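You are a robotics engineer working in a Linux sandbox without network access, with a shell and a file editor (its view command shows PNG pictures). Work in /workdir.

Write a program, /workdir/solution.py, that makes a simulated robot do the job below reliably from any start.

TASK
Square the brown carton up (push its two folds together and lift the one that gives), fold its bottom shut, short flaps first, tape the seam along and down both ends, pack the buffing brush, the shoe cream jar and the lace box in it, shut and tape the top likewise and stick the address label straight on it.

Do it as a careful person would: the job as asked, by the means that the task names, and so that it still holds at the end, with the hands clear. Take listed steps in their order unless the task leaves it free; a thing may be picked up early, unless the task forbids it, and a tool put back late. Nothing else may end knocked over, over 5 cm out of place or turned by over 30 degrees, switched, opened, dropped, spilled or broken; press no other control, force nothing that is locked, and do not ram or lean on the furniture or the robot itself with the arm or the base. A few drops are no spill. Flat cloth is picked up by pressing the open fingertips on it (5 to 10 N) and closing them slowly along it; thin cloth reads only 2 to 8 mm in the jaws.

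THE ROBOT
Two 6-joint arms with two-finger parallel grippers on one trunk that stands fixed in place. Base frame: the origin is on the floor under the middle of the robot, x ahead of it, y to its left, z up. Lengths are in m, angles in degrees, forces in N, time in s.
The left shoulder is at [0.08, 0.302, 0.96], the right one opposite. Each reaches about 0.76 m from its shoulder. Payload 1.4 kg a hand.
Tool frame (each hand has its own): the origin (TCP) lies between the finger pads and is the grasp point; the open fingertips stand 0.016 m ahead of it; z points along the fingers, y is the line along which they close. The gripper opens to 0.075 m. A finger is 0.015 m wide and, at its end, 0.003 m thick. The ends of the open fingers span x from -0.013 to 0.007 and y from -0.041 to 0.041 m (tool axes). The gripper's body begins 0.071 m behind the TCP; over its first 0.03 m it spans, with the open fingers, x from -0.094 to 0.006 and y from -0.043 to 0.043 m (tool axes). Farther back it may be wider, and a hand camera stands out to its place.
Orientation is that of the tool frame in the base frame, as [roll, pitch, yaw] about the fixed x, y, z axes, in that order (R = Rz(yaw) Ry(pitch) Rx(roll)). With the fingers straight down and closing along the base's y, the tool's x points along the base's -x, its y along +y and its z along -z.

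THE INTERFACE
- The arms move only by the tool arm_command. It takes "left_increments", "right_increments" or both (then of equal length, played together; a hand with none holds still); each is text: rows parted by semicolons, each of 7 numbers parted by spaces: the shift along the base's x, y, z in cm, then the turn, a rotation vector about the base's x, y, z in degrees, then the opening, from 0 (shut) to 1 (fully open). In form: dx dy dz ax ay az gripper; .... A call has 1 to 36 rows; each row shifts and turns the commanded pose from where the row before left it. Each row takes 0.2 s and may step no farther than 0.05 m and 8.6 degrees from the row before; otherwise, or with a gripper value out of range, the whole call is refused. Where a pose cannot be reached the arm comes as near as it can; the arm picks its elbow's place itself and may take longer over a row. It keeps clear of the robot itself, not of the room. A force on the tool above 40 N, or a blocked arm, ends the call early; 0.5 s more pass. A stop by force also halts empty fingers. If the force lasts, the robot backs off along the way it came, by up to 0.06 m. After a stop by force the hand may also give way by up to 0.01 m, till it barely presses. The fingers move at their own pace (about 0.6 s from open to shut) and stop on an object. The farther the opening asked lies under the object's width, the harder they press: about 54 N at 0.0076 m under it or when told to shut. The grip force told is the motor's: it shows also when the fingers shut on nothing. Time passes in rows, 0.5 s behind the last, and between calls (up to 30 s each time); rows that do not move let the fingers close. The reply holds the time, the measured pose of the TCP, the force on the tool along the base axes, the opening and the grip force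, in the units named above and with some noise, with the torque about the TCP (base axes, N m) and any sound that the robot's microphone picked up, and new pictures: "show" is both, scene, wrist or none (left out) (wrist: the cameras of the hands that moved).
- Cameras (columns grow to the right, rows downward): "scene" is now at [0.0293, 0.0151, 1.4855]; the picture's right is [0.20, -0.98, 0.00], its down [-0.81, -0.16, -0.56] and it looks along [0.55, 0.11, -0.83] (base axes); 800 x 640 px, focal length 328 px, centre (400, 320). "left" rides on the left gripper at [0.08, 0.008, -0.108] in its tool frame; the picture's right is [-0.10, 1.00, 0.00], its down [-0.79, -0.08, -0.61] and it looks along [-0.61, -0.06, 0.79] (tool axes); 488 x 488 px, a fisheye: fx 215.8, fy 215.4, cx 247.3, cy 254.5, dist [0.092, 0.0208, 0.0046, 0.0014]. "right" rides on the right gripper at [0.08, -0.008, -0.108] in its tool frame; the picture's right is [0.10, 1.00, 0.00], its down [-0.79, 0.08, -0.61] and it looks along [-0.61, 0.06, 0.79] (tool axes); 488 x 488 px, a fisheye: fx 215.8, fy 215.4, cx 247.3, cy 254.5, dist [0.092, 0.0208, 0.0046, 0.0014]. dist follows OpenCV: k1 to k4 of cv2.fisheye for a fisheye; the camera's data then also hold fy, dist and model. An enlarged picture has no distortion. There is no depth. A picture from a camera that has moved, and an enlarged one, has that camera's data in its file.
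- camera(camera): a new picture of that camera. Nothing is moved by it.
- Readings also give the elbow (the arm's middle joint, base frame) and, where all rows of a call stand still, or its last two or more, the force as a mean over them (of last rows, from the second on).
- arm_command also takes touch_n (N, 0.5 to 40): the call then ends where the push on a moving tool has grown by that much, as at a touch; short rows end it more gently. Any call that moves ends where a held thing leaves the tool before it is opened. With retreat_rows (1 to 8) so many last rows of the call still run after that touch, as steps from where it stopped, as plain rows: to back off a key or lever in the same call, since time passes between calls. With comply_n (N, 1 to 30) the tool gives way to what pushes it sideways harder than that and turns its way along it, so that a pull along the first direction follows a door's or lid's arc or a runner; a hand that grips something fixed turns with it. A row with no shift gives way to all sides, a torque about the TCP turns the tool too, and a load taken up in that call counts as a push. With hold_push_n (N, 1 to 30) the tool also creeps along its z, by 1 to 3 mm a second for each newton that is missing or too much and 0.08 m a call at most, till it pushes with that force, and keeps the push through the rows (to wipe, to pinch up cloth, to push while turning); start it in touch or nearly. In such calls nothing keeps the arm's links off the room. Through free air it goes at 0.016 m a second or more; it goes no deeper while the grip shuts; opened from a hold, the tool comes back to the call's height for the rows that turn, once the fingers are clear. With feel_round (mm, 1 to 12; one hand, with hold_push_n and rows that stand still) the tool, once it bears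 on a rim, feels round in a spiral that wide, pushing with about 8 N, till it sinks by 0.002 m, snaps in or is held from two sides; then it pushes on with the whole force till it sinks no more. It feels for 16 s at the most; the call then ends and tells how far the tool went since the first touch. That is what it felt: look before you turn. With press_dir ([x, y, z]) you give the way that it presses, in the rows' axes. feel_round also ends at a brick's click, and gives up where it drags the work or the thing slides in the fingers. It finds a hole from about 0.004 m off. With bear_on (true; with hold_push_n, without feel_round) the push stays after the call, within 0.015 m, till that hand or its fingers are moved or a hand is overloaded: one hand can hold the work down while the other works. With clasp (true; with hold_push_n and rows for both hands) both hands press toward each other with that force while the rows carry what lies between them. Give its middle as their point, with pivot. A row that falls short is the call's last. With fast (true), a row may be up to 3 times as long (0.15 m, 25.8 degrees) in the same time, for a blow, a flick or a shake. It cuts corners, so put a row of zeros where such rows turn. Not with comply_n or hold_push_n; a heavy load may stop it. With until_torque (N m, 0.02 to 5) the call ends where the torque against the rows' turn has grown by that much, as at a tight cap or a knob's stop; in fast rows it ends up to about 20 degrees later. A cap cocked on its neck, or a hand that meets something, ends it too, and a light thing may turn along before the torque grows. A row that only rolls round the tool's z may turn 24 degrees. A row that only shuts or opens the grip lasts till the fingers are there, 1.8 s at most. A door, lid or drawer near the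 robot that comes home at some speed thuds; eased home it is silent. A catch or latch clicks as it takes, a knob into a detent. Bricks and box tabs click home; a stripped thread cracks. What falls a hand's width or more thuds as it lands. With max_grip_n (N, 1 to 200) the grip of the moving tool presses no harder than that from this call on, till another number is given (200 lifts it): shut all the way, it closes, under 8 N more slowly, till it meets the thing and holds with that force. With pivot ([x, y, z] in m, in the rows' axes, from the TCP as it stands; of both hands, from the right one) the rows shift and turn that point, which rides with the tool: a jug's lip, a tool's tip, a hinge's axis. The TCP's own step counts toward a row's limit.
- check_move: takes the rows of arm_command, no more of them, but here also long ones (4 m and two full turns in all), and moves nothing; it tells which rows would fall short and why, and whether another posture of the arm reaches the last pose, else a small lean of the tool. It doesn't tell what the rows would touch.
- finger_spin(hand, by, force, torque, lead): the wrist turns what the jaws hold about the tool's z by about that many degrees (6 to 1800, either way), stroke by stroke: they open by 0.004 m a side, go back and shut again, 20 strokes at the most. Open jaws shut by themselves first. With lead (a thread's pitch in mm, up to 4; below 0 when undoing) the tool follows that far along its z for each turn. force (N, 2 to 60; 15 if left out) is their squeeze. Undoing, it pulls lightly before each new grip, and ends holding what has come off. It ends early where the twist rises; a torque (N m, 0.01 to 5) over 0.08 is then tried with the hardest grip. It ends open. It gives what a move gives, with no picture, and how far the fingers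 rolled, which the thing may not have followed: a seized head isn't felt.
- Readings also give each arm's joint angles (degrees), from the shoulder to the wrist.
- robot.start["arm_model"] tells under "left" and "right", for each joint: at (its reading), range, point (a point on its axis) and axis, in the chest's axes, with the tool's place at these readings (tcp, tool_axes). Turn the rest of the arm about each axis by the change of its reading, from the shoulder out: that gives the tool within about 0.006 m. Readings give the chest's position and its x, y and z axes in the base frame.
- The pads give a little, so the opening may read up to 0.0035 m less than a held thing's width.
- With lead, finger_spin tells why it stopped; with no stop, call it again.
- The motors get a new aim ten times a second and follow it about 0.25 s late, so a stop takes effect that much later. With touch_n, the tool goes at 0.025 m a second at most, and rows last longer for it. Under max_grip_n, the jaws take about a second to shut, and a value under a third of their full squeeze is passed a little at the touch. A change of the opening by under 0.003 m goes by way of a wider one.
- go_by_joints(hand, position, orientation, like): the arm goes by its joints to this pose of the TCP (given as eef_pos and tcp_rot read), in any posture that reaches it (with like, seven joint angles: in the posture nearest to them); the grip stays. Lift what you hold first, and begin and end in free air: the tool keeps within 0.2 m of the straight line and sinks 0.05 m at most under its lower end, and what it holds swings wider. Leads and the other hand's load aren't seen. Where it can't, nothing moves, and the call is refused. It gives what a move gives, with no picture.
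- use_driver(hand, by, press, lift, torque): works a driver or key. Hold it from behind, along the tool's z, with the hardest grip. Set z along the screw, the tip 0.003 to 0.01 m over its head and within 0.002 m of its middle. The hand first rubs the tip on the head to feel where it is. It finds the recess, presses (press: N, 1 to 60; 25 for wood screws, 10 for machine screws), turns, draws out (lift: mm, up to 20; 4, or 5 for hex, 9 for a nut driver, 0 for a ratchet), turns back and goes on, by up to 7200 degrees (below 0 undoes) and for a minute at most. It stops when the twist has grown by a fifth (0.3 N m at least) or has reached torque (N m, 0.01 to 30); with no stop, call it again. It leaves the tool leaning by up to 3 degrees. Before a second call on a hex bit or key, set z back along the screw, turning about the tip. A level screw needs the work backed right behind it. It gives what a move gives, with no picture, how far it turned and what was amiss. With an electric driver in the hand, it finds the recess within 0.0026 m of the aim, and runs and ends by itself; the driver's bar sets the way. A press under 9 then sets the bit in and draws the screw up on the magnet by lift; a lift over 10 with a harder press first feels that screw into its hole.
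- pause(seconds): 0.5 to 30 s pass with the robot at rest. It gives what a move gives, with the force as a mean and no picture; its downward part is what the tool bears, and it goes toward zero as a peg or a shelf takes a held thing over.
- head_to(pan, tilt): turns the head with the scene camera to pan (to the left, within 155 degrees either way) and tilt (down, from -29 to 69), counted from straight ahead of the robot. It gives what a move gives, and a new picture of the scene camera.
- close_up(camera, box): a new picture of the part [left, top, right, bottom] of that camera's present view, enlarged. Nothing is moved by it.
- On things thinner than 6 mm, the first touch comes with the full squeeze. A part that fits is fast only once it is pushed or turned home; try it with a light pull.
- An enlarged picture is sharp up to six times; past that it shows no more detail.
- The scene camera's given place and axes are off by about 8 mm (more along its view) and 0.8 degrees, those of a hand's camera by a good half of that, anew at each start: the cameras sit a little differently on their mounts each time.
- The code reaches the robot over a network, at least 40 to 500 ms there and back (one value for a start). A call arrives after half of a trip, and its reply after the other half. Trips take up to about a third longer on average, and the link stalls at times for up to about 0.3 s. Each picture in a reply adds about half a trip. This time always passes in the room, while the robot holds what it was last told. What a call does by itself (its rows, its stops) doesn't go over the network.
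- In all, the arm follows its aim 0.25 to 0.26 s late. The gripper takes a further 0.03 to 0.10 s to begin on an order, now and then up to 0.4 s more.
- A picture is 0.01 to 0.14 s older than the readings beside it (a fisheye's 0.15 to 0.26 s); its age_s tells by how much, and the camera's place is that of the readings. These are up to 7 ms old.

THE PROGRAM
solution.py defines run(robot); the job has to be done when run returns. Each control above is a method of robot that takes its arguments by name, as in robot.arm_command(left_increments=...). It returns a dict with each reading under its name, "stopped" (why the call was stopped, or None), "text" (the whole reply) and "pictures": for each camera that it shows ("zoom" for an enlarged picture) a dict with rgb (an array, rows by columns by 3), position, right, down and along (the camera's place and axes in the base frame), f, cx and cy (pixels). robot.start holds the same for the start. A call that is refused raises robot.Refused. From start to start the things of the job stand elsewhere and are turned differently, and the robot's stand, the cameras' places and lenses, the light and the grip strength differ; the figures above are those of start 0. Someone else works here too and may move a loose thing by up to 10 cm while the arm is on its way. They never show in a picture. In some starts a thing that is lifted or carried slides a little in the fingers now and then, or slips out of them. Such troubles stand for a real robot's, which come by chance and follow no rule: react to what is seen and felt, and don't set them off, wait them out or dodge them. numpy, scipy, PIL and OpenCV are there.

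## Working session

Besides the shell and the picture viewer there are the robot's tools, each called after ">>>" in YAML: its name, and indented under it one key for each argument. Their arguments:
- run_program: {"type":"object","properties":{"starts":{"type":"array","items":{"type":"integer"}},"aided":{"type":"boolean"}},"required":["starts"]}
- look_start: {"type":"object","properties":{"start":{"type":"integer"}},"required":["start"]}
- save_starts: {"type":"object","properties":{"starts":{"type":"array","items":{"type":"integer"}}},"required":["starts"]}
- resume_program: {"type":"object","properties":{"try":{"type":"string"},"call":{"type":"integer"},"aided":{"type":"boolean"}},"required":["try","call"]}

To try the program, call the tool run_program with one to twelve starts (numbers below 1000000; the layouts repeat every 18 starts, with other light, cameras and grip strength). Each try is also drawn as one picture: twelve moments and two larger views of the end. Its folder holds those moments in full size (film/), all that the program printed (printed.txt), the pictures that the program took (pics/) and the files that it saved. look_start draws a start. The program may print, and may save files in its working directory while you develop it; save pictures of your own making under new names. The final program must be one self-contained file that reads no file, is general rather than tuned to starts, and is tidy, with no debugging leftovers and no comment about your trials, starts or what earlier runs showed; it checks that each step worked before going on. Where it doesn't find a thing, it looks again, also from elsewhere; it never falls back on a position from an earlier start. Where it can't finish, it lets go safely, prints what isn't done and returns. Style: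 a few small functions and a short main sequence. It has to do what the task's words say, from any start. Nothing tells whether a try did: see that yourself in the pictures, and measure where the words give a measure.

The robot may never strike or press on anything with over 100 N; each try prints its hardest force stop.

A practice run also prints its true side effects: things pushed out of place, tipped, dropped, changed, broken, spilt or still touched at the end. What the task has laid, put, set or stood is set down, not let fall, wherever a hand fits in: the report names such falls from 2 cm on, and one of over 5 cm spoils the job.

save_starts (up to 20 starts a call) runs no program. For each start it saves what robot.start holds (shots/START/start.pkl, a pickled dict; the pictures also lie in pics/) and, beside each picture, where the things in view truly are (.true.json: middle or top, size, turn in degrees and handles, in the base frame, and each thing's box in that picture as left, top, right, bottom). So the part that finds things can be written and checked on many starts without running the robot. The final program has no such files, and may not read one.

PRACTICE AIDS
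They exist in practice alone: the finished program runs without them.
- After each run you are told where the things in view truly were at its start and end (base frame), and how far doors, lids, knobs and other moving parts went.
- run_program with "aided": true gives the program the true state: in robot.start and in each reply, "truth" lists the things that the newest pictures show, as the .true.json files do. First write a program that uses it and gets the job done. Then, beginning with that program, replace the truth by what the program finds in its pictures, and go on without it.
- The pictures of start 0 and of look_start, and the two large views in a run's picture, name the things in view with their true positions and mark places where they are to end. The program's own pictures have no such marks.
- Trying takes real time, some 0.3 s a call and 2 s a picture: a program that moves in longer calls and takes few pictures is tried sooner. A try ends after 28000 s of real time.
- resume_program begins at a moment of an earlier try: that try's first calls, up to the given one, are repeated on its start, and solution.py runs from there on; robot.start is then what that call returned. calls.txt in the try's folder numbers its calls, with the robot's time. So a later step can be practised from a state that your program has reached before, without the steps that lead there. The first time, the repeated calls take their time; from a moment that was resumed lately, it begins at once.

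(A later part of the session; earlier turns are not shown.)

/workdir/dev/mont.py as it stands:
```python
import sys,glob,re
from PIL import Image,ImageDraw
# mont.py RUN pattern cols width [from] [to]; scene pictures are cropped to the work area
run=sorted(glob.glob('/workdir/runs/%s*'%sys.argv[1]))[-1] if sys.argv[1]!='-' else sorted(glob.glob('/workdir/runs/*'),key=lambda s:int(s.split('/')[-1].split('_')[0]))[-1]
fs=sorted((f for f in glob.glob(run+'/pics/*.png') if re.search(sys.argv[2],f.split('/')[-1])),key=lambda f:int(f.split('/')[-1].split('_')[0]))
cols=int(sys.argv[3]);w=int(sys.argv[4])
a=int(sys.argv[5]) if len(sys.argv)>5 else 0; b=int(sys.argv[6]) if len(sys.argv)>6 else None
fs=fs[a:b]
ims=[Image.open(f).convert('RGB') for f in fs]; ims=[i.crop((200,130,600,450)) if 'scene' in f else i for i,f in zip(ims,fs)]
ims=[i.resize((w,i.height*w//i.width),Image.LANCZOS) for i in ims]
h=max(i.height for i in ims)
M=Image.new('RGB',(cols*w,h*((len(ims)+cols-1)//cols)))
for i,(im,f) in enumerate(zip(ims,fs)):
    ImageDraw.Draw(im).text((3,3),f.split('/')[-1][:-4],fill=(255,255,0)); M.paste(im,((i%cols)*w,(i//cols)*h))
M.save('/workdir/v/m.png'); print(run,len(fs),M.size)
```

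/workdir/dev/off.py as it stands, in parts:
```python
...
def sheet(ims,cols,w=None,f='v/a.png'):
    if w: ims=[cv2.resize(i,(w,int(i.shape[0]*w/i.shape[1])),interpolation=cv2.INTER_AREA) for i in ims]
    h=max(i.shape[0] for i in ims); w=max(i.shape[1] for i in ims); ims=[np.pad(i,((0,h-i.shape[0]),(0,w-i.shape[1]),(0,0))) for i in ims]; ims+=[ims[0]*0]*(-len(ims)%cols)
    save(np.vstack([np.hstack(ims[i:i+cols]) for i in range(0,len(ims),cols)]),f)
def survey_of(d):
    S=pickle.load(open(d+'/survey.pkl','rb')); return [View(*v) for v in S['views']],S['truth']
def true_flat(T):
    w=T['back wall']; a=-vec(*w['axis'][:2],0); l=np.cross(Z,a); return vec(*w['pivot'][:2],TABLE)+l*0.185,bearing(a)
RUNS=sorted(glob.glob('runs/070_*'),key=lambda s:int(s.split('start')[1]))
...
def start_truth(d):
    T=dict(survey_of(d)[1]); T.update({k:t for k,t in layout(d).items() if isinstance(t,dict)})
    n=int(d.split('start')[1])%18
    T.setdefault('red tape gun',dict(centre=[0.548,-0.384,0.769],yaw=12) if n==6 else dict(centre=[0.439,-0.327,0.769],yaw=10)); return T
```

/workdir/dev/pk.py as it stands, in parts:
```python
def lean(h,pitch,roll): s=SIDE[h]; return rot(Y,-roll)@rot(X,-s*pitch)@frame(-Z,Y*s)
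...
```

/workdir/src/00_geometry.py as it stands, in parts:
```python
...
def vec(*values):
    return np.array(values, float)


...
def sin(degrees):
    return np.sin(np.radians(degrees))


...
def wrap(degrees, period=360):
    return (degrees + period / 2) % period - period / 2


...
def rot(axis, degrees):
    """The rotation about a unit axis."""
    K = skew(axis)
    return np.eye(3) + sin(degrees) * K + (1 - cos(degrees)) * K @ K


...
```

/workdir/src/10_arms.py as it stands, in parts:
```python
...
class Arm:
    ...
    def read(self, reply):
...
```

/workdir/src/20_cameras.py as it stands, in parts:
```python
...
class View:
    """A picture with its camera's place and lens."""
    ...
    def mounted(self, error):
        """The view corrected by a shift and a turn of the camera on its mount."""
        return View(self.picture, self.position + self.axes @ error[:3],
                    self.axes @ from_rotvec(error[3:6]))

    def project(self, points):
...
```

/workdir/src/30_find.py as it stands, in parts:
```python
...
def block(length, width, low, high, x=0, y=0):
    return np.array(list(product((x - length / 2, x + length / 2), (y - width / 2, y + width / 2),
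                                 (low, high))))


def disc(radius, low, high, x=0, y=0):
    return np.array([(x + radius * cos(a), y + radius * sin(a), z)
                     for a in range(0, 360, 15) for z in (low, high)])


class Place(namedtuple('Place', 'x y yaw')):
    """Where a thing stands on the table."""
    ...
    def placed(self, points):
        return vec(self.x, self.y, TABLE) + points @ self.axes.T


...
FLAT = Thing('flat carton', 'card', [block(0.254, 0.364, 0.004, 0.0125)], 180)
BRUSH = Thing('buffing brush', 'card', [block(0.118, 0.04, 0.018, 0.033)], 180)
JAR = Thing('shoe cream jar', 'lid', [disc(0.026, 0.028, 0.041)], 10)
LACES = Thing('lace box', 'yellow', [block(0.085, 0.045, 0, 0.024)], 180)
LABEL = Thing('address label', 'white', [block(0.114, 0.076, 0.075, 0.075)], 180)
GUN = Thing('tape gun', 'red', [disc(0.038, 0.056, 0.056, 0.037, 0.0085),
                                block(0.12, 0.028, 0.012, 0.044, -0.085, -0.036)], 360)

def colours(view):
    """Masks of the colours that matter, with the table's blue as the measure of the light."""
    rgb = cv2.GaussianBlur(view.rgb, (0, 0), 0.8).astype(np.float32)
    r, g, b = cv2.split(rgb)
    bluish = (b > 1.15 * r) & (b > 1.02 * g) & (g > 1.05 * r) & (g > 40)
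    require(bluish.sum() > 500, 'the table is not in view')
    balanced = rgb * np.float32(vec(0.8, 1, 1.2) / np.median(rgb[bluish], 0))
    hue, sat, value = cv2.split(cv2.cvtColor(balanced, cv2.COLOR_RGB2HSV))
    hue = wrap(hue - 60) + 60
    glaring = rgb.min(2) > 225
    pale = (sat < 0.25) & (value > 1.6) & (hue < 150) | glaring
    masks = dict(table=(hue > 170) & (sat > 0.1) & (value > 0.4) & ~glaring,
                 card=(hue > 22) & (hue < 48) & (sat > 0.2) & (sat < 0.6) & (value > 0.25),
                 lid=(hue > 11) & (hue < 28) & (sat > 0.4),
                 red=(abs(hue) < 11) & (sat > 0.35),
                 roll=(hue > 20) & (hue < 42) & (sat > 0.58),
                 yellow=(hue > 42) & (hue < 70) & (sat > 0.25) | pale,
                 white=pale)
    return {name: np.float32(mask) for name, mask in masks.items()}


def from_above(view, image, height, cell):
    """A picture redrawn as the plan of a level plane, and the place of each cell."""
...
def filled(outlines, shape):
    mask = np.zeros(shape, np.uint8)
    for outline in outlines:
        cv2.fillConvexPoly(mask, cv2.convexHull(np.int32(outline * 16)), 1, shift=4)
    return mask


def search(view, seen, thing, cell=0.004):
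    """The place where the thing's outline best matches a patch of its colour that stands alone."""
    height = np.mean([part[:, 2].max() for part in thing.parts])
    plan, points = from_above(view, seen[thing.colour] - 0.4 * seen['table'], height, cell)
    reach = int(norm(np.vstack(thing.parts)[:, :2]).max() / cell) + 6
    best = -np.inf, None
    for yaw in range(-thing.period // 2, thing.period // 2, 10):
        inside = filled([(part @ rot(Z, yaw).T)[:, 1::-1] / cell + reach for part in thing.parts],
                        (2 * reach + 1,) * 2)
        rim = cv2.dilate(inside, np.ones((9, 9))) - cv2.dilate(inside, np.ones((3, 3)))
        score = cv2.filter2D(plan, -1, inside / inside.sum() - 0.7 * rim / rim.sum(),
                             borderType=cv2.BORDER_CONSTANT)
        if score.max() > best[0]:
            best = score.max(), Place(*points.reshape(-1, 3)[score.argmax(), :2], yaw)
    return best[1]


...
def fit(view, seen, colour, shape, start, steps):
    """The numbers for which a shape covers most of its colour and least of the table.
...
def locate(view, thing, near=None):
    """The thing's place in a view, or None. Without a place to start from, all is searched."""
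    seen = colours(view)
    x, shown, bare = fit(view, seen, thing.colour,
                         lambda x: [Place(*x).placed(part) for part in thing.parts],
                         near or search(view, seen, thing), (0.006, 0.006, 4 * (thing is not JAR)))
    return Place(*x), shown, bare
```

View /workdir/v/a.png

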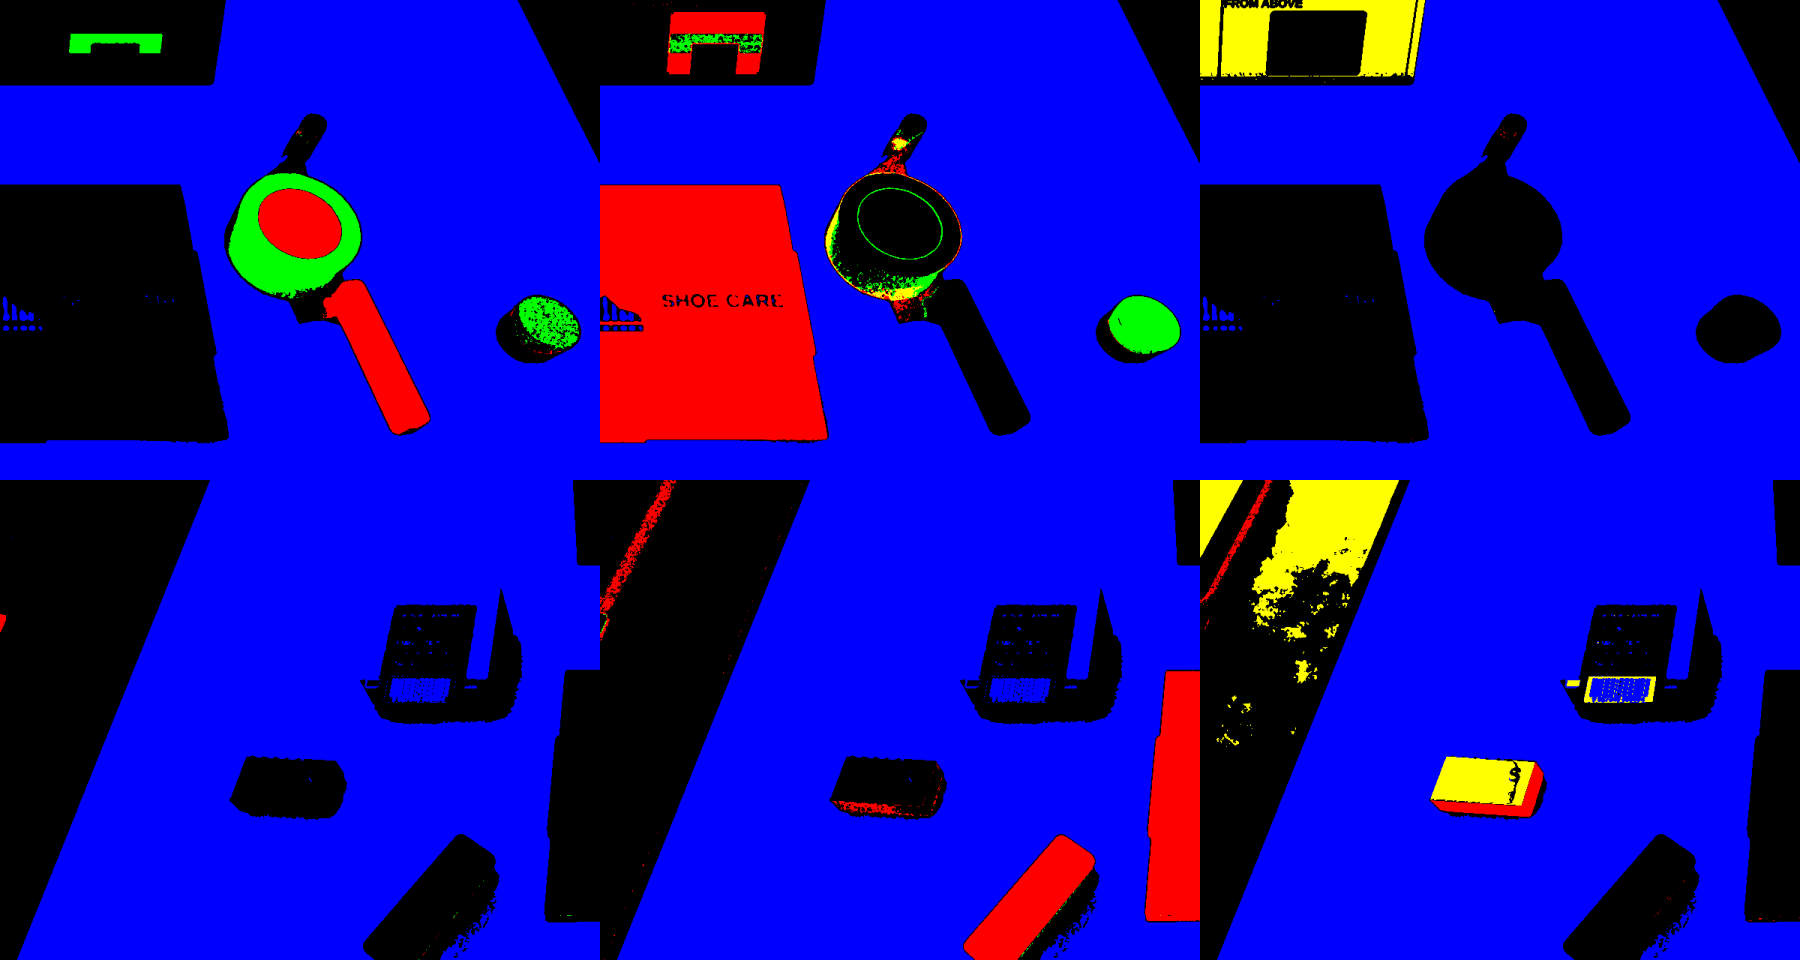

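```bash
cd /workdir; python3 - <<'E'
import re
s=open('src/30_find.py').read()
s=s.replace("""    glaring = rgb.min(2) > 225
    pale = (sat < 0.25) & (value > 1.6) & (hue < 150) | glaring
    masks = dict(table=(hue > 170) & (sat > 0.1) & (value > 0.4) & ~glaring,
""","""    table = (hue > 170) & (sat > 0.12) & (value > 0.4) & (rgb.min(2) < 225)
    pale = (sat < 0.25) & (value > max(0.68 * np.percentile(value, 99.7), 1.2)) & ~table
    masks = dict(table=table,
""")
s=s.replace("""[block(0.118, 0.04, 0.018, 0.033)]""","[block(0.117, 0.039, 0.018, 0.033)]")
s=s.replace("disc(0.026, 0.028, 0.041)","disc(0.0255, 0.028, 0.041)")
s=s.replace("""[disc(0.038, 0.056, 0.056, 0.037, 0.0085),
                                block(0.12, 0.028, 0.012, 0.044, -0.085, -0.036)]""","""[disc(0.0365, 0.0555, 0.0555, 0.037, 0.0095),
                                block(0.128, 0.019, 0.014, 0.044, -0.086, -0.018)]""")
s=s.replace("""def search(view""","""def table_top(view, seen, cell):
    \"\"\"The corners of the table top, as far as a view shows it.\"\"\"
    plan, points = from_above(view, seen['table'], 0, cell)
    patches = cv2.connectedComponents(cv2.erode(np.uint8(plan > 0.5), np.ones((5, 5))))[1]
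    sizes = np.bincount(patches.ravel())
    sizes[0] = 0
    blue = points[(sizes > 0.1 * sizes.max())[patches]]
    return cv2.convexHull(np.float32(blue[:, :2]))[:, 0]


def search(view""")
s=s.replace("""    best = -np.inf, None
""","""    on_table = filled([(table_top(view, seen, cell) - points[0, 0, :2])[:, ::-1] / cell], plan.shape)
    best = -np.inf, None
""").replace("""        score = cv2.filter2D(plan, -1, inside / inside.sum() - 0.7 * rim / rim.sum(),
                             borderType=cv2.BORDER_CONSTANT)""","""        kernel = inside / inside.sum() - 0.7 * rim / rim.sum()
        score = on_table * cv2.filter2D(plan, -1, kernel, borderType=cv2.BORDER_CONSTANT)""")
open('src/30_find.py','w').write(s)
E
cat > dev/tf.py <<'E'
exec(open('/workdir/dev/off.py').read())
ims=[]; names={FLAT.name:None,BRUSH.name:'buffing brush',JAR.name:'shoe cream jar',LACES.name:'lace box',LABEL.name:'address label',GUN.name:'red tape gun'}
for d in RUNS:
  V,T0=survey_of(d); T=start_truth(d)
  for ks in ((1,)*6,(1,3,2,3,3,2)):
    out=[]; t0=time.time()
    for th,k in zip((FLAT,BRUSH,JAR,LACES,LABEL,GUN),ks):
        pl,s,b=locate(V[k],th)
        if th is FLAT: c,yaw=true_flat(T0) if 'back wall' in T0 else (np.zeros(3),0)
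        else: t=T[names[th.name]]; c,yaw=t['centre'],t['yaw']+90*(th is LABEL)
        if th is not FLAT: out.append('%s %3.0f %3.0f %3.0f %.2f %.2f'%(th.name[:2],(pl.x-c[0])*1e3,(pl.y-c[1])*1e3,wrap(pl.yaw-yaw,th.period)*(th is not JAR),s,b))
    print(d[-2:],' | '.join(out),'%.1f'%(time.time()-t0))
E
python3 dev/tf.py; grep -n "C \[" runs/063_start14/printed.txt | cut -c1-170 | head -50; python3 dev/mont.py 063_start14 scene 5 380 0 262
```

```text
t0 bu   1  10  -0 0.96 0.00 | sh  -2  -3  -0 0.87 0.00 | la   2  17  -1 0.98 0.00 | ad   6  11  -0 0.95 0.00 | ta  -1  -0   1 0.96 0.00 1.0
t0 bu   2  11   0 0.99 0.00 | sh  -2  -3  -0 0.96 0.00 | la   2  17  -0 0.97 0.00 | ad   6  12  -0 0.84 0.00 | ta  -0  -1   0 1.00 0.00 1.0
t1 bu   1   7   0 0.99 0.00 | sh  11 -15   0 0.91 0.00 | la   2  12   0 0.99 0.00 | ad   7  13   0 0.98 0.00 | ta   7 -11   1 0.97 0.00 0.9
t1 bu   2   6  -0 1.00 0.00 | sh  10 -16   0 0.98 0.00 | la   1  11   0 0.94 0.00 | ad   7  12   1 0.86 0.08 | ta   7 -11   1 1.00 0.00 1.3
t3 bu   4  14  -0 0.98 0.00 | sh   5  -4  -0 0.84 0.00 | la   6  22   1 0.98 0.00 | ad   7  17   0 0.98 0.00 | ta   4  -0   1 0.97 0.00 0.9
t3 bu   4  15  -0 0.99 0.00 | sh   5  -4  -0 0.96 0.00 | la   5  21   0 1.00 0.00 | ad   8  17   2 0.90 0.00 | ta   5  -0   0 1.00 0.00 1.0
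t6 bu   4  17   0 0.99 0.00 | sh   4   1  -0 0.85 0.00 | la  10  23  -0 0.97 0.00 | ad  15  17   0 0.97 0.00 | ta   3  -3   0 0.94 0.00 0.9
t6 bu   4  16   0 1.00 0.00 | sh   5   1  -0 0.95 0.00 | la  10  22  -0 0.96 0.00 | ad   4  14   2 0.80 0.00 | ta   4  -4  -0 0.99 0.00 1.1
t7 bu   2   2  -1 0.98 0.00 | sh   3  -4  -0 0.87 0.00 | la   2   3  -0 0.88 0.00 | ad   3   5  -0 0.96 0.00 | ta   3  -4   0 0.95 0.00 1.0
t7 bu   2   2  -0 0.98 0.00 | sh   3  -5  -0 0.95 0.00 | la   2   4  -1 0.95 0.00 | ad   4   4  -0 0.88 0.00 | ta   3  -4   0 1.00 0.00 1.3
10 bu -10   0  -1 0.97 0.00 | sh -13  -4  -0 0.88 0.00 | la  -9  -0  -1 0.86 0.01 | ad  -7  -2  -1 0.86 0.00 | ta -13  -4   0 0.94 0.00 1.0
10 bu  -9   0  -1 0.99 0.00 | sh -14  -4  -0 0.95 0.00 | la  -9  -1  -0 0.96 0.01 | ad  -8  -2  -0 0.73 0.14 | ta -14  -4   1 0.98 0.00 1.0
12 bu  -0   3  -0 0.97 0.00 | sh  -0  -1   0 0.88 0.00 | la  -1   5   0 0.94 0.00 | ad   0   2  -0 0.89 0.03 | ta  -1  -1   1 0.95 0.00 1.1
12 bu  -0   3  -0 0.95 0.00 | sh  -0  -1   0 0.95 0.00 | la  -1   5  -0 0.84 0.01 | ad   8 314   4 0.99 0.00 | ta  -1  -1   1 0.99 0.00 1.0
13 bu  -6   2   0 0.97 0.00 | sh  -7  -3  -0 0.91 0.00 | la  -6   5  -0 0.95 0.01 | ad  -3   3  -0 0.79 0.00 | ta  -8  -0   1 0.95 0.00 0.9
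13 bu  -5   2  -0 0.99 0.00 | sh  -8  -2  -0 0.96 0.00 | la  -5   4   1 0.95 0.00 | ad -97 367  26 0.96 0.00 | ta  -8  -1   0 0.98 0.00 1.0
14 bu   2   9   0 0.99 0.00 | sh  -1   6   0 0.85 0.00 | la   3  12   1 0.98 0.00 | ad   4  10   0 0.98 0.00 | ta  -0   6   0 0.91 0.00 0.9
14 bu   2  10   0 0.99 0.00 | sh  -0   6   0 0.94 0.00 | la   3  11   0 0.97 0.00 | ad   4  10  -0 0.91 0.00 | ta   0   6   0 0.98 0.00 0.9
15 bu  -7   9   0 0.97 0.00 | sh  -4   1  -0 0.83 0.00 | la  -5  13   1 0.87 0.00 | ad  -4  11   1 0.98 0.00 | ta  -4   3   1 0.95 0.00 0.9
15 bu  -7  10   0 0.97 0.00 | sh  -4   1  -0 0.93 0.00 | la  -7  12   0 0.99 0.00 | ad  -5  11   0 0.97 0.00 | ta  -5   3   1 0.99 0.00 1.0
16 bu  -4   1  -0 0.96 0.00 | sh  -7  -2  -0 0.85 0.00 | la  -4   1  -0 0.94 0.00 | ad  -3   1  -0 0.96 0.00 | ta  -6  -1   1 0.93 0.00 1.0
16 bu  -4   2   0 0.96 0.00 | sh  -7  -2  -0 0.95 0.00 | la  -4   1  -0 0.98 0.00 | ad  -3   1   0 0.92 0.00 | ta  -6  -2   0 0.98 0.00 1.3
17 bu  -3   6   2 0.96 0.00 | sh   0   0   0 0.87 0.00 | la  -3   8  -0 0.91 0.00 | ad  -1   8  -0 0.91 0.00 | ta   0   2   1 0.95 0.00 0.9
17 bu  -3   6   1 0.97 0.00 | sh   0   1   0 0.96 0.00 | la  -3   8   0 0.97 0.00 | ad  -1   8   0 0.84 0.00 | ta  -1   1   0 0.99 0.00 0.9
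1:look C [0.33, -0.028, 0.866] -95.0 90 Kw:93 lb:85 lw:87 rb:97 rw:87
3:look C [0.39, -0.16, 0.866] -48.0 90 Kw:93 lb:85 lw:87 rb:88 rw:87
4:roll15 C [0.39, -0.161, 0.867] -49.0 90 Kt:1 Kw:92 fb:13 lb:85 lw:88 rb:88 rw:88
5:roll30 C [0.39, -0.161, 0.867] -48.0 90 Kt:1 Kw:91 fb:28 lb:86 lw:89 rb:88 rw:89
6:roll42 C [0.391, -0.161, 0.866] -48.0 90 Kt:1 Kw:91 fb:41 lb:87 lw:89 rb:88 rw:89
7:let go C [0.391, -0.161, 0.866] -47.0 90 Kw:91 fb:19 lb:85 lw:89 rb:88 rw:89
8:look C [0.391, -0.161, 0.866] -47.0 90 Kw:91 fb:19 lb:85 lw:89 rb:88 rw:89
9:near C [0.396, -0.164, 0.866] -46.0 90 Kt:2 Kw:90 fb:90 lb:90 lw:90 rb:90 rw:90
11:roll15 C [0.396, -0.164, 0.866] -46.0 90 Kb:14 Kt:2 Kw:90 fb:90 lb:90 lw:90 rb:90 rw:90
12:roll30 C [0.396, -0.164, 0.866] -46.0 90 Kb:28 Kt:2 Kw:91 fb:90 lb:90 lw:89 rb:90 rw:89
13:roll42 C [0.396, -0.164, 0.866] -46.0 90 Kb:41 Kt:2 Kw:91 fb:90 lb:90 lw:89 rb:90 rw:89
14:let go C [0.396, -0.164, 0.866] -46.0 90 Kb:18 Kt:2 Kw:91 fb:90 lb:90 lw:89 rb:90 rw:89
15:look C [0.396, -0.164, 0.866] -46.0 90 Kb:18 Kt:2 Kw:91 fb:90 lb:90 lw:89 rb:90 rw:89
18:    C [0.396, -0.164, 0.866] -46.0 90 Kb:26 Kt:2 Kw:91 fb:90 lb:90 lw:89 rb:90 rw:89
20:    C [0.394, -0.166, 0.866] -46.0 90 Kb:39 Kw:91 fb:90 ft:2 lb:90 lw:89 rb:90 rw:89
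22:    C [0.394, -0.166, 0.866] -46.0 90 Kb:56 Kw:91 fb:90 ft:2 lb:90 lw:89 rb:90 rw:89
24:    C [0.394, -0.166, 0.866] -46.0 90 Kb:81 Kw:91 fb:90 ft:2 lb:90 lw:89 rb:90 rw:89
26:    C [0.394, -0.166, 0.866] -46.0 90 Kb:90 Kw:91 fb:90 ft:2 lb:90 lw:89 rb:90 rw:89
27:held C [0.394, -0.166, 0.866] -46.0 90 Kb:90 Kw:91 fb:90 ft:2 lb:91 lw:89 rb:91 rw:89
29:alone C [0.394, -0.166, 0.866] -46.0 90 Kb:90 Kw:91 fb:90 ft:2 lb:92 lw:89 rb:91 rw:89
31:look C [0.394, -0.166, 0.866] -46.0 90 Kb:90 Kw:91 fb:90 ft:2 lb:92 lw:89 rb:91 rw:89
37:look C [0.394, -0.167, 0.866] -45.0 90 Kb:90 Kw:91 fb:90 ft:2 lb:92 lw:89 rb:91 rw:89
56:top C [0.394, -0.167, 0.866] -45.0 90 Kb:90 Kw:91 fb:90 ft:2 lb:92 lw:89 rb:91 rw:89
57:left off C [0.394, -0.167, 0.866] -45.0 90 Kb:90 Kw:91 fb:90 lb:91 lw:89 rb:91 rw:89
69:end C [0.394, -0.166, 0.866] -45.0 90 Kb:90 Kw:91 fb:90 ft:2 lb:90 lw:89 rb:90 rw:89
80:down C [0.394, -0.166, 0.866] -45.0 90 Kb:90 Kw:91 fb:90 ft:2 lb:90 lw:89 rb:90 rw:89
87:away C [0.395, -0.167, 0.866] -45.0 90 Kb:90 Kw:91 lb:90 lw:89 rb:90 rw:89
92:look C [0.395, -0.167, 0.866] -45.0 90 Kw:91 fb:90 ft:2 lb:90 lw:89 rb:90 rw:89
96:slid C [0.329, -0.003, 0.867] -90.0 90 Kb:90 Kw:91 fb:90 lb:90 lw:89 rb:90 rw:89
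97:free C [0.327, -0.002, 0.866] -90.0 90 Kb:90 Kw:91 fb:90 lb:90 lw:89 rb:90 rw:89
98:look C [0.327, -0.002, 0.866] -90.0 90 Kb:90 Kw:91 fb:90 lb:90 lw:89 rb:90 rw:89
102:turned C [0.403, -0.002, 0.906] -91.0 175 Kb:90 Kw:91 fb:90 lb:90 lw:89 rb:90 rw:89
104:down C [0.408, 0.006, 0.895] -89.0 180 Kb:90 Kt:1 Kw:91 fb:90 lb:90 lw:89 rb:90 rw:89
106:free C [0.409, 0.006, 0.895] -89.0 180 Kt:1 Kw:91 fb:90 lb:90 lw:89 rb:90 rw:89
107:k2 C [0.409, 0.006, 0.895] -89.0 180 Kt:1 Kw:91 fb:90 lb:90 lw:89 rb:90 rw:89
112:turned C [0.495, 0.016, 0.817] -99.0 90 Kt:1 Kw:91 fb:90 lb:90 lw:89 rb:90 rw:89
115:down C [0.498, 0.016, 0.809] -99.0 90 Kt:1 Kw:91 fb:90 lb:90 lt:3 lw:89 rb:90 rw:89
117:free C [0.488, -0.006, 0.792] -93.0 90 Kb:90 Kt:1 Kw:91 lb:90 lt:2 lw:89 rb:90 rw:89
/workdir/runs/063_start14 41 (1900, 2736)
```

```bash
cd /workdir; ls runs/*/pics/*zoom.png | awk -F/ '{print $2}' | uniq -c | head -50 | tr '\n' ';'; cat > /tmp/a.py <<'E'
exec(open('/workdir/dev/off.py').read())
fs=sorted(glob.glob('runs/063_start14/pics/*scene.png')); print([f.split('/')[-1][:3] for f in fs])
pick=[fs[i] for i in (0,1,6,13,20,22,30,33,35,36,39,40) if i<len(fs)]
ims=[]
for f in pick:
    im=cv2.imread(f)[...,::-1][140:400,270:600].copy(); cv2.putText(im,f.split('/')[-1][:3],(3,15),0,0.5,(255,255,0)); ims.append(im)
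sheet(ims,4,480)
E
python3 /tmp/a.py
```

```text
      8 002_start8;      5 003_start8;      8 007_start8;      1 014_start14;      8 015_start14;      6 016_start14;      5 018_start14;      3 019_start4;      1 023_start14;      2 026_start14;      2 028_start14;      2 030_start14;      2 033_start14;      1 034_start14;      1 038_start14;      3 039_start14;      2 041_start14;      1 044_start14;      1 045_start14;      1 047_start14;      1 048_start14;      1 049_start14;      1 050_start14;     12 051_start14;      3 052_start14;      4 054_start14;      6 055_start14;      6 057_start14;      2 058_start14;      2 059_start14;      1 060_start14;      6 061_start14;      1 062_start14;      5 063_start14;      3 064_start14;      3 066_start14;      4 067_start14;      4 068_start14;     28 069_start14;      6 070_start0;      6 070_start1;      6 070_start10;      6 070_start12;      6 070_start13;      6 070_start14;      6 070_start15;      6 070_start16;      6 070_start17;      6 070_start3;      6 070_start6;['149', '156', '158', '160', '162', '166', '167', '172', '174', '176', '178', '182', '183', '187', '189', '191', '193', '195', '197', '199', '201', '203', '216', '221', '236', '240', '247', '257', '267', '272', '277', '282', '284', '285', '291', '293', '296', '297', '303', '305', '308']
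```

View /workdir/v/a.png

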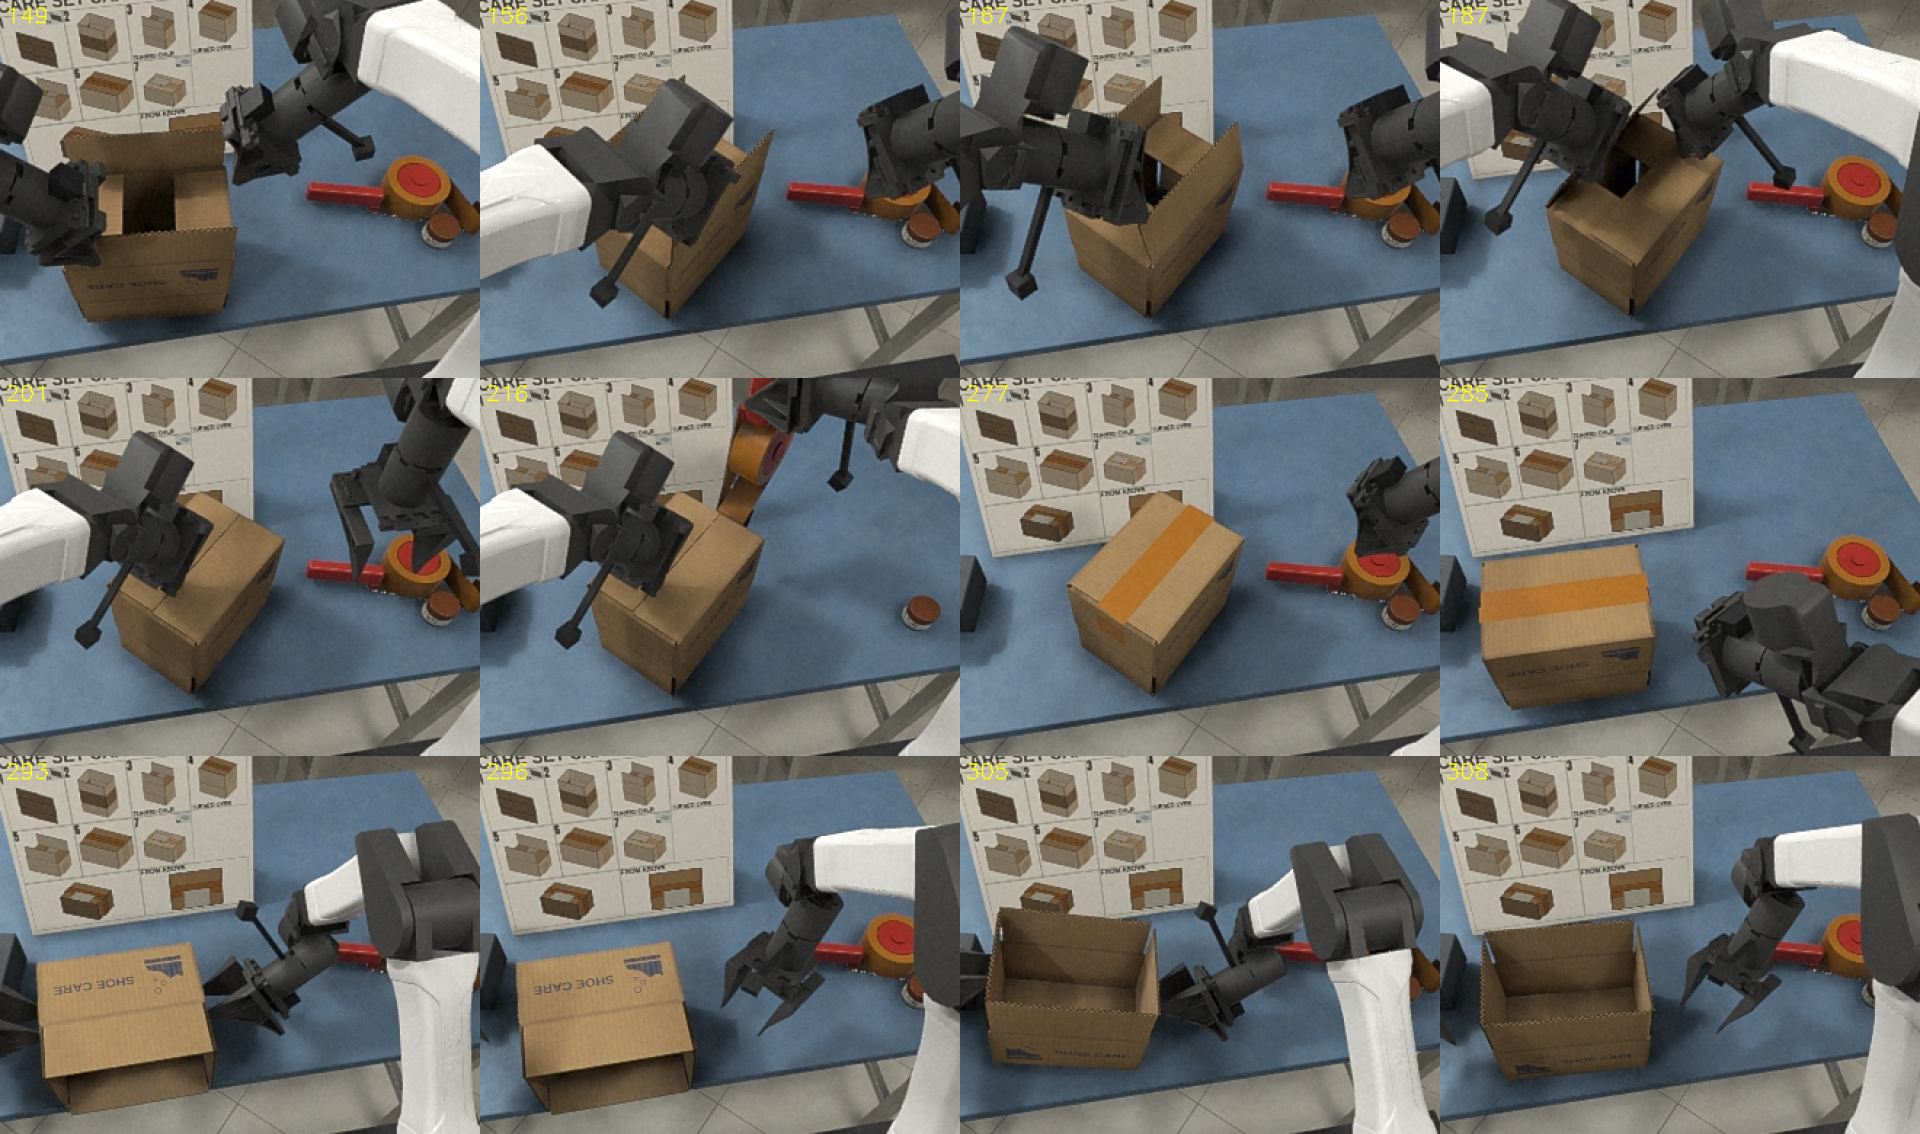

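```bash
cd /workdir; python3 - <<'E'
s=open('src/30_find.py').read()
a=s.index("def table_top"); b=s.index("def search(")
s=s[:a]+s[b:]
s=s.replace("""    on_table = filled([(table_top(view, seen, cell) - points[0, 0, :2])[:, ::-1] / cell], plan.shape)
""","").replace("score = on_table * cv2","score = cv2")
s=s.replace("""    plan, points = from_above(view, seen[thing.colour] - 0.4 * seen['table'], height, cell)
""","""    evidence = seen[thing.colour] * table_top(seen) - 0.4 * seen['table']
    plan, points = from_above(view, evidence, height, cell)
""")
s=s.replace("""def search(""",'''def table_top(seen):
    """A mask of the table top with all that is on it."""
    patches = cv2.connectedComponents(cv2.erode(np.uint8(seen['table']), np.ones((7, 7))))[1]
    sizes = np.bincount(patches.ravel())
    sizes[0] = 0
    blue = np.argwhere((sizes > 0.1 * sizes.max())[patches])[:, ::-1]
    return cv2.dilate(filled([blue], patches.shape), np.ones((7, 7)))


def search(''')
s=s.replace("""                 white=pale)
""","""                 white=pale)
    masks['carton'] = masks['card'] | masks['roll']
""")
s+='''

HALF_LENGTH, HALF_WIDTH = 0.1136, 0.0785        # of the carton's outside
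LONG_HINGE, SHORT_HINGE, FLAP = 0.0765, 0.1117, 0.0765
OPEN_END, SHUT_END = 0.127, 0.055               # how far these are from the walls' middle
BOTTOM_UP, UPRIGHT = 0.1765, 0.1025             # how high the upper hinges then are


def lying(far_end):
    """The shape of the carton on its side, open towards the robot, as a function of its lean."""
    def shape(lean):
        body = block(OPEN_END + far_end, 2 * HALF_LENGTH, 0, 2 * HALF_WIDTH, (far_end - OPEN_END) / 2)
        return [body + np.outer(body[:, 2] - HALF_WIDTH, Y) * sin(lean)]
    return shape


def standing(hinge):
    """The shape of the standing carton, as a function of how far each upper flap is folded in."""
    def shape(*folds):
        parts = [block(2 * HALF_WIDTH, 2 * HALF_LENGTH, 0, hinge + 0.002)]
        for fold, turn in zip(folds, (0, 180, 90, -90)):
            out, half = (LONG_HINGE, SHORT_HINGE) if turn in (0, 180) else (SHORT_HINGE, LONG_HINGE)
            flap = block(0.004, 2 * half, 0, FLAP) @ rot(Y, fold).T + vec(-out, 0, hinge)
            parts.append(flap @ rot(Z, turn).T)
        return parts
    return shape


def locate_carton(view, shape, near, angles):
    def parts(x):
        return [Place(*x[:3]).placed(part) for part in shape(*x[3:])]
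    x, shown, bare = fit(view, colours(view), 'carton', parts, (*near, *angles),
                         (0.012, 0.012, 4, *(4 * (abs(a) < 60) for a in angles)))
    return Place(*x[:3]), x[3:], shown, bare
'''
open('src/30_find.py','w').write(s)
E
cat > dev/tc.py <<'E'
exec(open('/workdir/dev/off.py').read())
CAL=vec(0.0011,0.0007,-0.0094,-0.5238,0.4463,-1.1016)
def load(run,n,kind='scene'):
    f='runs/%s_start14/pics/%03d_%s'%(run,n,kind); j=json.load(open(f+'.json')); j['rgb']=np.ascontiguousarray(cv2.imread(f+'.png')[...,::-1]); return View(j).mounted(CAL)
def draw(im,v,parts,c=(0,255,0)):
    for p in parts: cv2.polylines(im,[cv2.convexHull(np.int32(v.project(p)*16))],True,c,1,cv2.LINE_AA,4)
def stand(c,yaw,up=1): yaw=(yaw+180)%180-90; return Place(*(vec(*c,0)+rot(Z,yaw)@X*0.0765*up)[:2],yaw)
if __name__=='__main__':
  cases=[(149,standing(BOTTOM_UP),(0,0,85,85),stand((0.33,-0.028),-95)),(156,standing(BOTTOM_UP),(0,0,85,85),stand((0.39,-0.16),-48)),(167,standing(BOTTOM_UP),(19,0,85,85),stand((0.391,-0.161),-47)),
   (187,standing(BOTTOM_UP),(90,19,90,90),stand((0.396,-0.164),-46)),(201,standing(BOTTOM_UP),(90,)*4,stand((0.394,-0.166),-46)),(277,standing(BOTTOM_UP),(90,)*4,stand((0.395,-0.167),-45)),(285,standing(BOTTOM_UP),(90,)*4,stand((0.327,-0.002),-90)),
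   (296,lying(SHUT_END),(0,),Place(0.409,0.006,1)),(308,standing(UPRIGHT),(0,)*4,stand((0.488,-0.006),-93,-1))]
  ims=[]; rng=np.random.default_rng(0)
  for n,shape,ang,true in cases:
    v=load('063',n)
    for k in range(3):
        t0=time.time(); pl,a,s,b=locate_carton(v,shape,Place(*(vec(*true)+rng.normal(size=3)*(0.01,0.01,3)*(1+2*k))),ang)
        print(n,((vec(*pl)-true)*(1e3,1e3,1)).round(1),a,'%.2f %.3f %.1fs'%(s,b,time.time()-t0))
    im=v.rgb.copy(); draw(im,v,[pl.placed(p) for p in shape(*a)]); ims.append(im[170:380,270:520])
  sheet(ims,5,380)
E
python3 dev/tc.py; python3 dev/tf.py | cut -c75-110 | tr '\n' ' '
```

```text
149 [ 1.3  7.7 -1.6] [  1.25 -36.    85.    85.  ] 0.79 0.007 0.2s
149 [ 0.9  6.4 -0.5] [ -1.   -35.75  85.    85.  ] 0.79 0.008 0.1s
149 [ 0.7  6.1 -0.3] [-28.75 -28.75  85.    85.  ] 0.80 0.008 0.2s
156 [1.6 2.8 2.6] [ -4.25 -41.75  85.    85.  ] 0.36 0.013 0.2s
156 [2.2 2.4 1.8] [ -4.25 -44.    85.    85.  ] 0.36 0.014 0.1s
156 [2.4 2.8 1.8] [ -4.5  -50.25  85.    85.  ] 0.36 0.013 0.2s
167 [4.1 1.4 2.6] [ 13. -32.  85.  85.] 0.63 0.015 0.1s
167 [5.  1.  1.2] [ 24.25 -38.    85.    85.  ] 0.62 0.019 0.1s
167 [6.2 1.7 1.8] [ 16.  -35.5  85.   85. ] 0.62 0.015 0.2s
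187 [4.3 2.2 2.7] [90.  35.5 90.  90. ] 0.83 0.012 0.1s
187 [2.7 2.7 2.8] [90. 52. 90. 90.] 0.83 0.013 0.1s
187 [4.5 1.7 2.6] [90. 27. 90. 90.] 0.83 0.011 0.1s
201 [1.7 2.5 4.1] [90. 90. 90. 90.] 0.76 0.015 0.1s
201 [2.1 2.7 3.1] [90. 90. 90. 90.] 0.76 0.015 0.1s
201 [2.  3.1 3.2] [90. 90. 90. 90.] 0.76 0.015 0.1s
277 [4.4 2.6 1.9] [90. 90. 90. 90.] 0.94 0.014 0.1s
277 [4.5 2.7 2. ] [90. 90. 90. 90.] 0.94 0.015 0.1s
277 [4.1 2.8 1.8] [90. 90. 90. 90.] 0.94 0.015 0.1s
285 [-1.6  4.7 -0.5] [90. 90. 90. 90.] 0.94 0.016 0.2s
285 [-3.1  3.5 -1. ] [90. 90. 90. 90.] 0.94 0.015 0.1s
285 [-2.3  4.5 -0.4] [90. 90. 90. 90.] 0.94 0.015 0.1s
296 [-6.5  3.3  2. ] [1.5] 0.91 0.014 0.1s
296 [-5.7  3.6  1.7] [1.5] 0.91 0.014 0.1s
296 [-6.7  7.9  1.8] [-1.75] 0.91 0.016 0.1s
308 [-0.5  2.8  0.7] [12.5   2.25  3.5   2.  ] 0.95 0.005 0.2s
308 [0.9 4.2 0.4] [10.   3.5  2.   3. ] 0.96 0.006 0.2s
308 [-0.5  4.1  0.8] [7.75 2.25 2.25 3.  ] 0.95 0.006 0.2s
98 0.00 | ad   6  11  -0 0.95 0.00 | 97 0.00 | ad   6  12  -0 0.84 0.00 | 99 0.00 | ad   7  13   0 0.98 0.00 | 94 0.00 | ad   7  12   1 0.86 0.08 | 98 0.00 | ad   7  17   0 0.98 0.00 | 00 0.00 | ad   8  17   2 0.90 0.00 | 97 0.00 | ad  15  17   0 0.97 0.00 | 96 0.00 | ad   4  14   2 0.80 0.00 | 88 0.00 | ad   3   5  -0 0.96 0.00 | 95 0.00 | ad   4   4  -0 0.88 0.00 | 86 0.01 | ad  -7  -2  -1 0.86 0.00 | 96 0.01 | ad  -8  -2  -0 0.73 0.14 | 94 0.00 | ad   0   2  -0 0.89 0.03 | 84 0.01 | ad  -0   4  -0 0.66 0.31 | 95 0.01 | ad  -3   3  -0 0.79 0.00 | 95 0.00 | ad  -2   2  -0 0.63 0.26 | 98 0.00 | ad   4  10   0 0.98 0.00 | 97 0.00 | ad   4  10  -0 0.91 0.00 | 87 0.00 | ad  -4  11   1 0.98 0.00 | 99 0.00 | ad  -5  11   0 0.97 0.00 | 94 0.00 | ad  -3   1  -0 0.96 0.00 | 98 0.00 | ad  -3   1   0 0.92 0.00 | 91 0.00 | ad  -1   8  -0 0.91 0.00 | 97 0.00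 | ad  -1   8   0 0.84 0.00 | 
```

View /workdir/v/a.png

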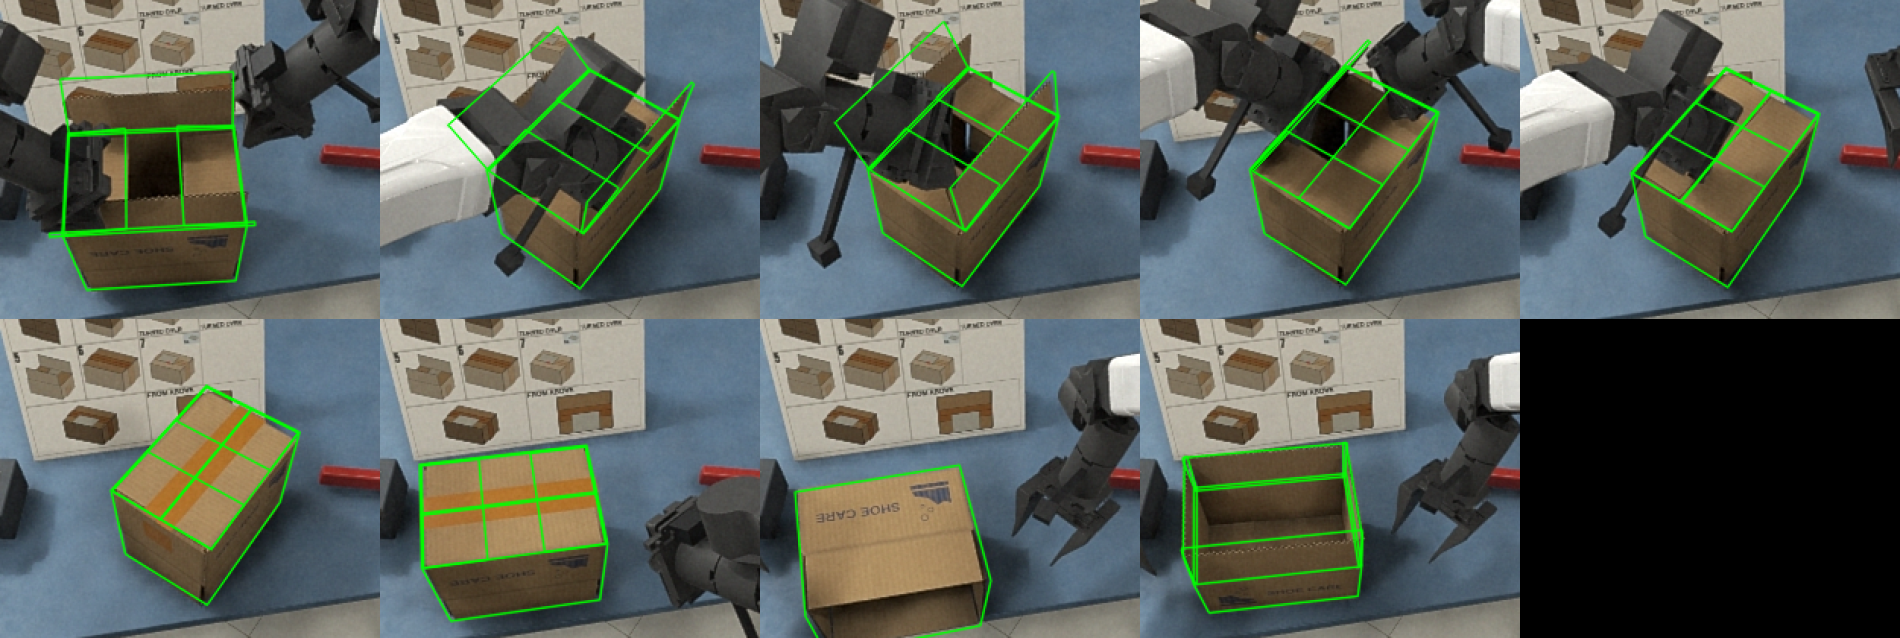

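```bash
cd /workdir; cat > /tmp/a.py <<'E'
exec(open('/workdir/dev/off.py').read())
for d in RUNS[4:9]:
    V,T0=survey_of(d); T=start_truth(d)
    for P in (vec(0.6,0.25,0.74),vec(*T['address label']['centre'])+rot(Z,T['address label']['yaw'])@vec(0.033,0,0)):
        out=[]
        for v in (V[0],V[1],V[3]):
            u,w=np.int32(v.project(P)); out.append(np.median(v.rgb[w-1:w+2,u-1:u+2].reshape(-1,3),0))
        print(d[-2:],out)
E
python3 /tmp/a.py
```

```text
t7 [array([ 87., 106., 128.]), array([ 94., 113., 137.]), array([ 96., 115., 139.])]
t7 [array([237., 236., 232.]), array([240., 239., 235.]), array([236., 234., 231.])]
10 [array([84., 85., 85.]), array([87., 87., 86.]), array([83., 83., 86.])]
10 [array([230., 227., 213.]), array([229., 223., 209.]), array([228., 225., 210.])]
12 [array([42., 42., 41.]), array([41., 40., 39.]), array([43., 42., 41.])]
12 [array([255., 255., 252.]), array([255., 255., 247.]), array([255., 254., 242.])]
13 [array([255., 255., 252.]), array([253., 251., 236.]), array([248., 246., 230.])]
13 [array([249., 247., 233.]), array([245., 240., 223.]), array([245., 241., 223.])]
14 [array([255., 253., 244.]), array([255., 255., 247.]), array([254., 254., 244.])]
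14 [array([90., 95., 95.]), array([91., 94., 95.]), array([90., 95., 97.])]
```

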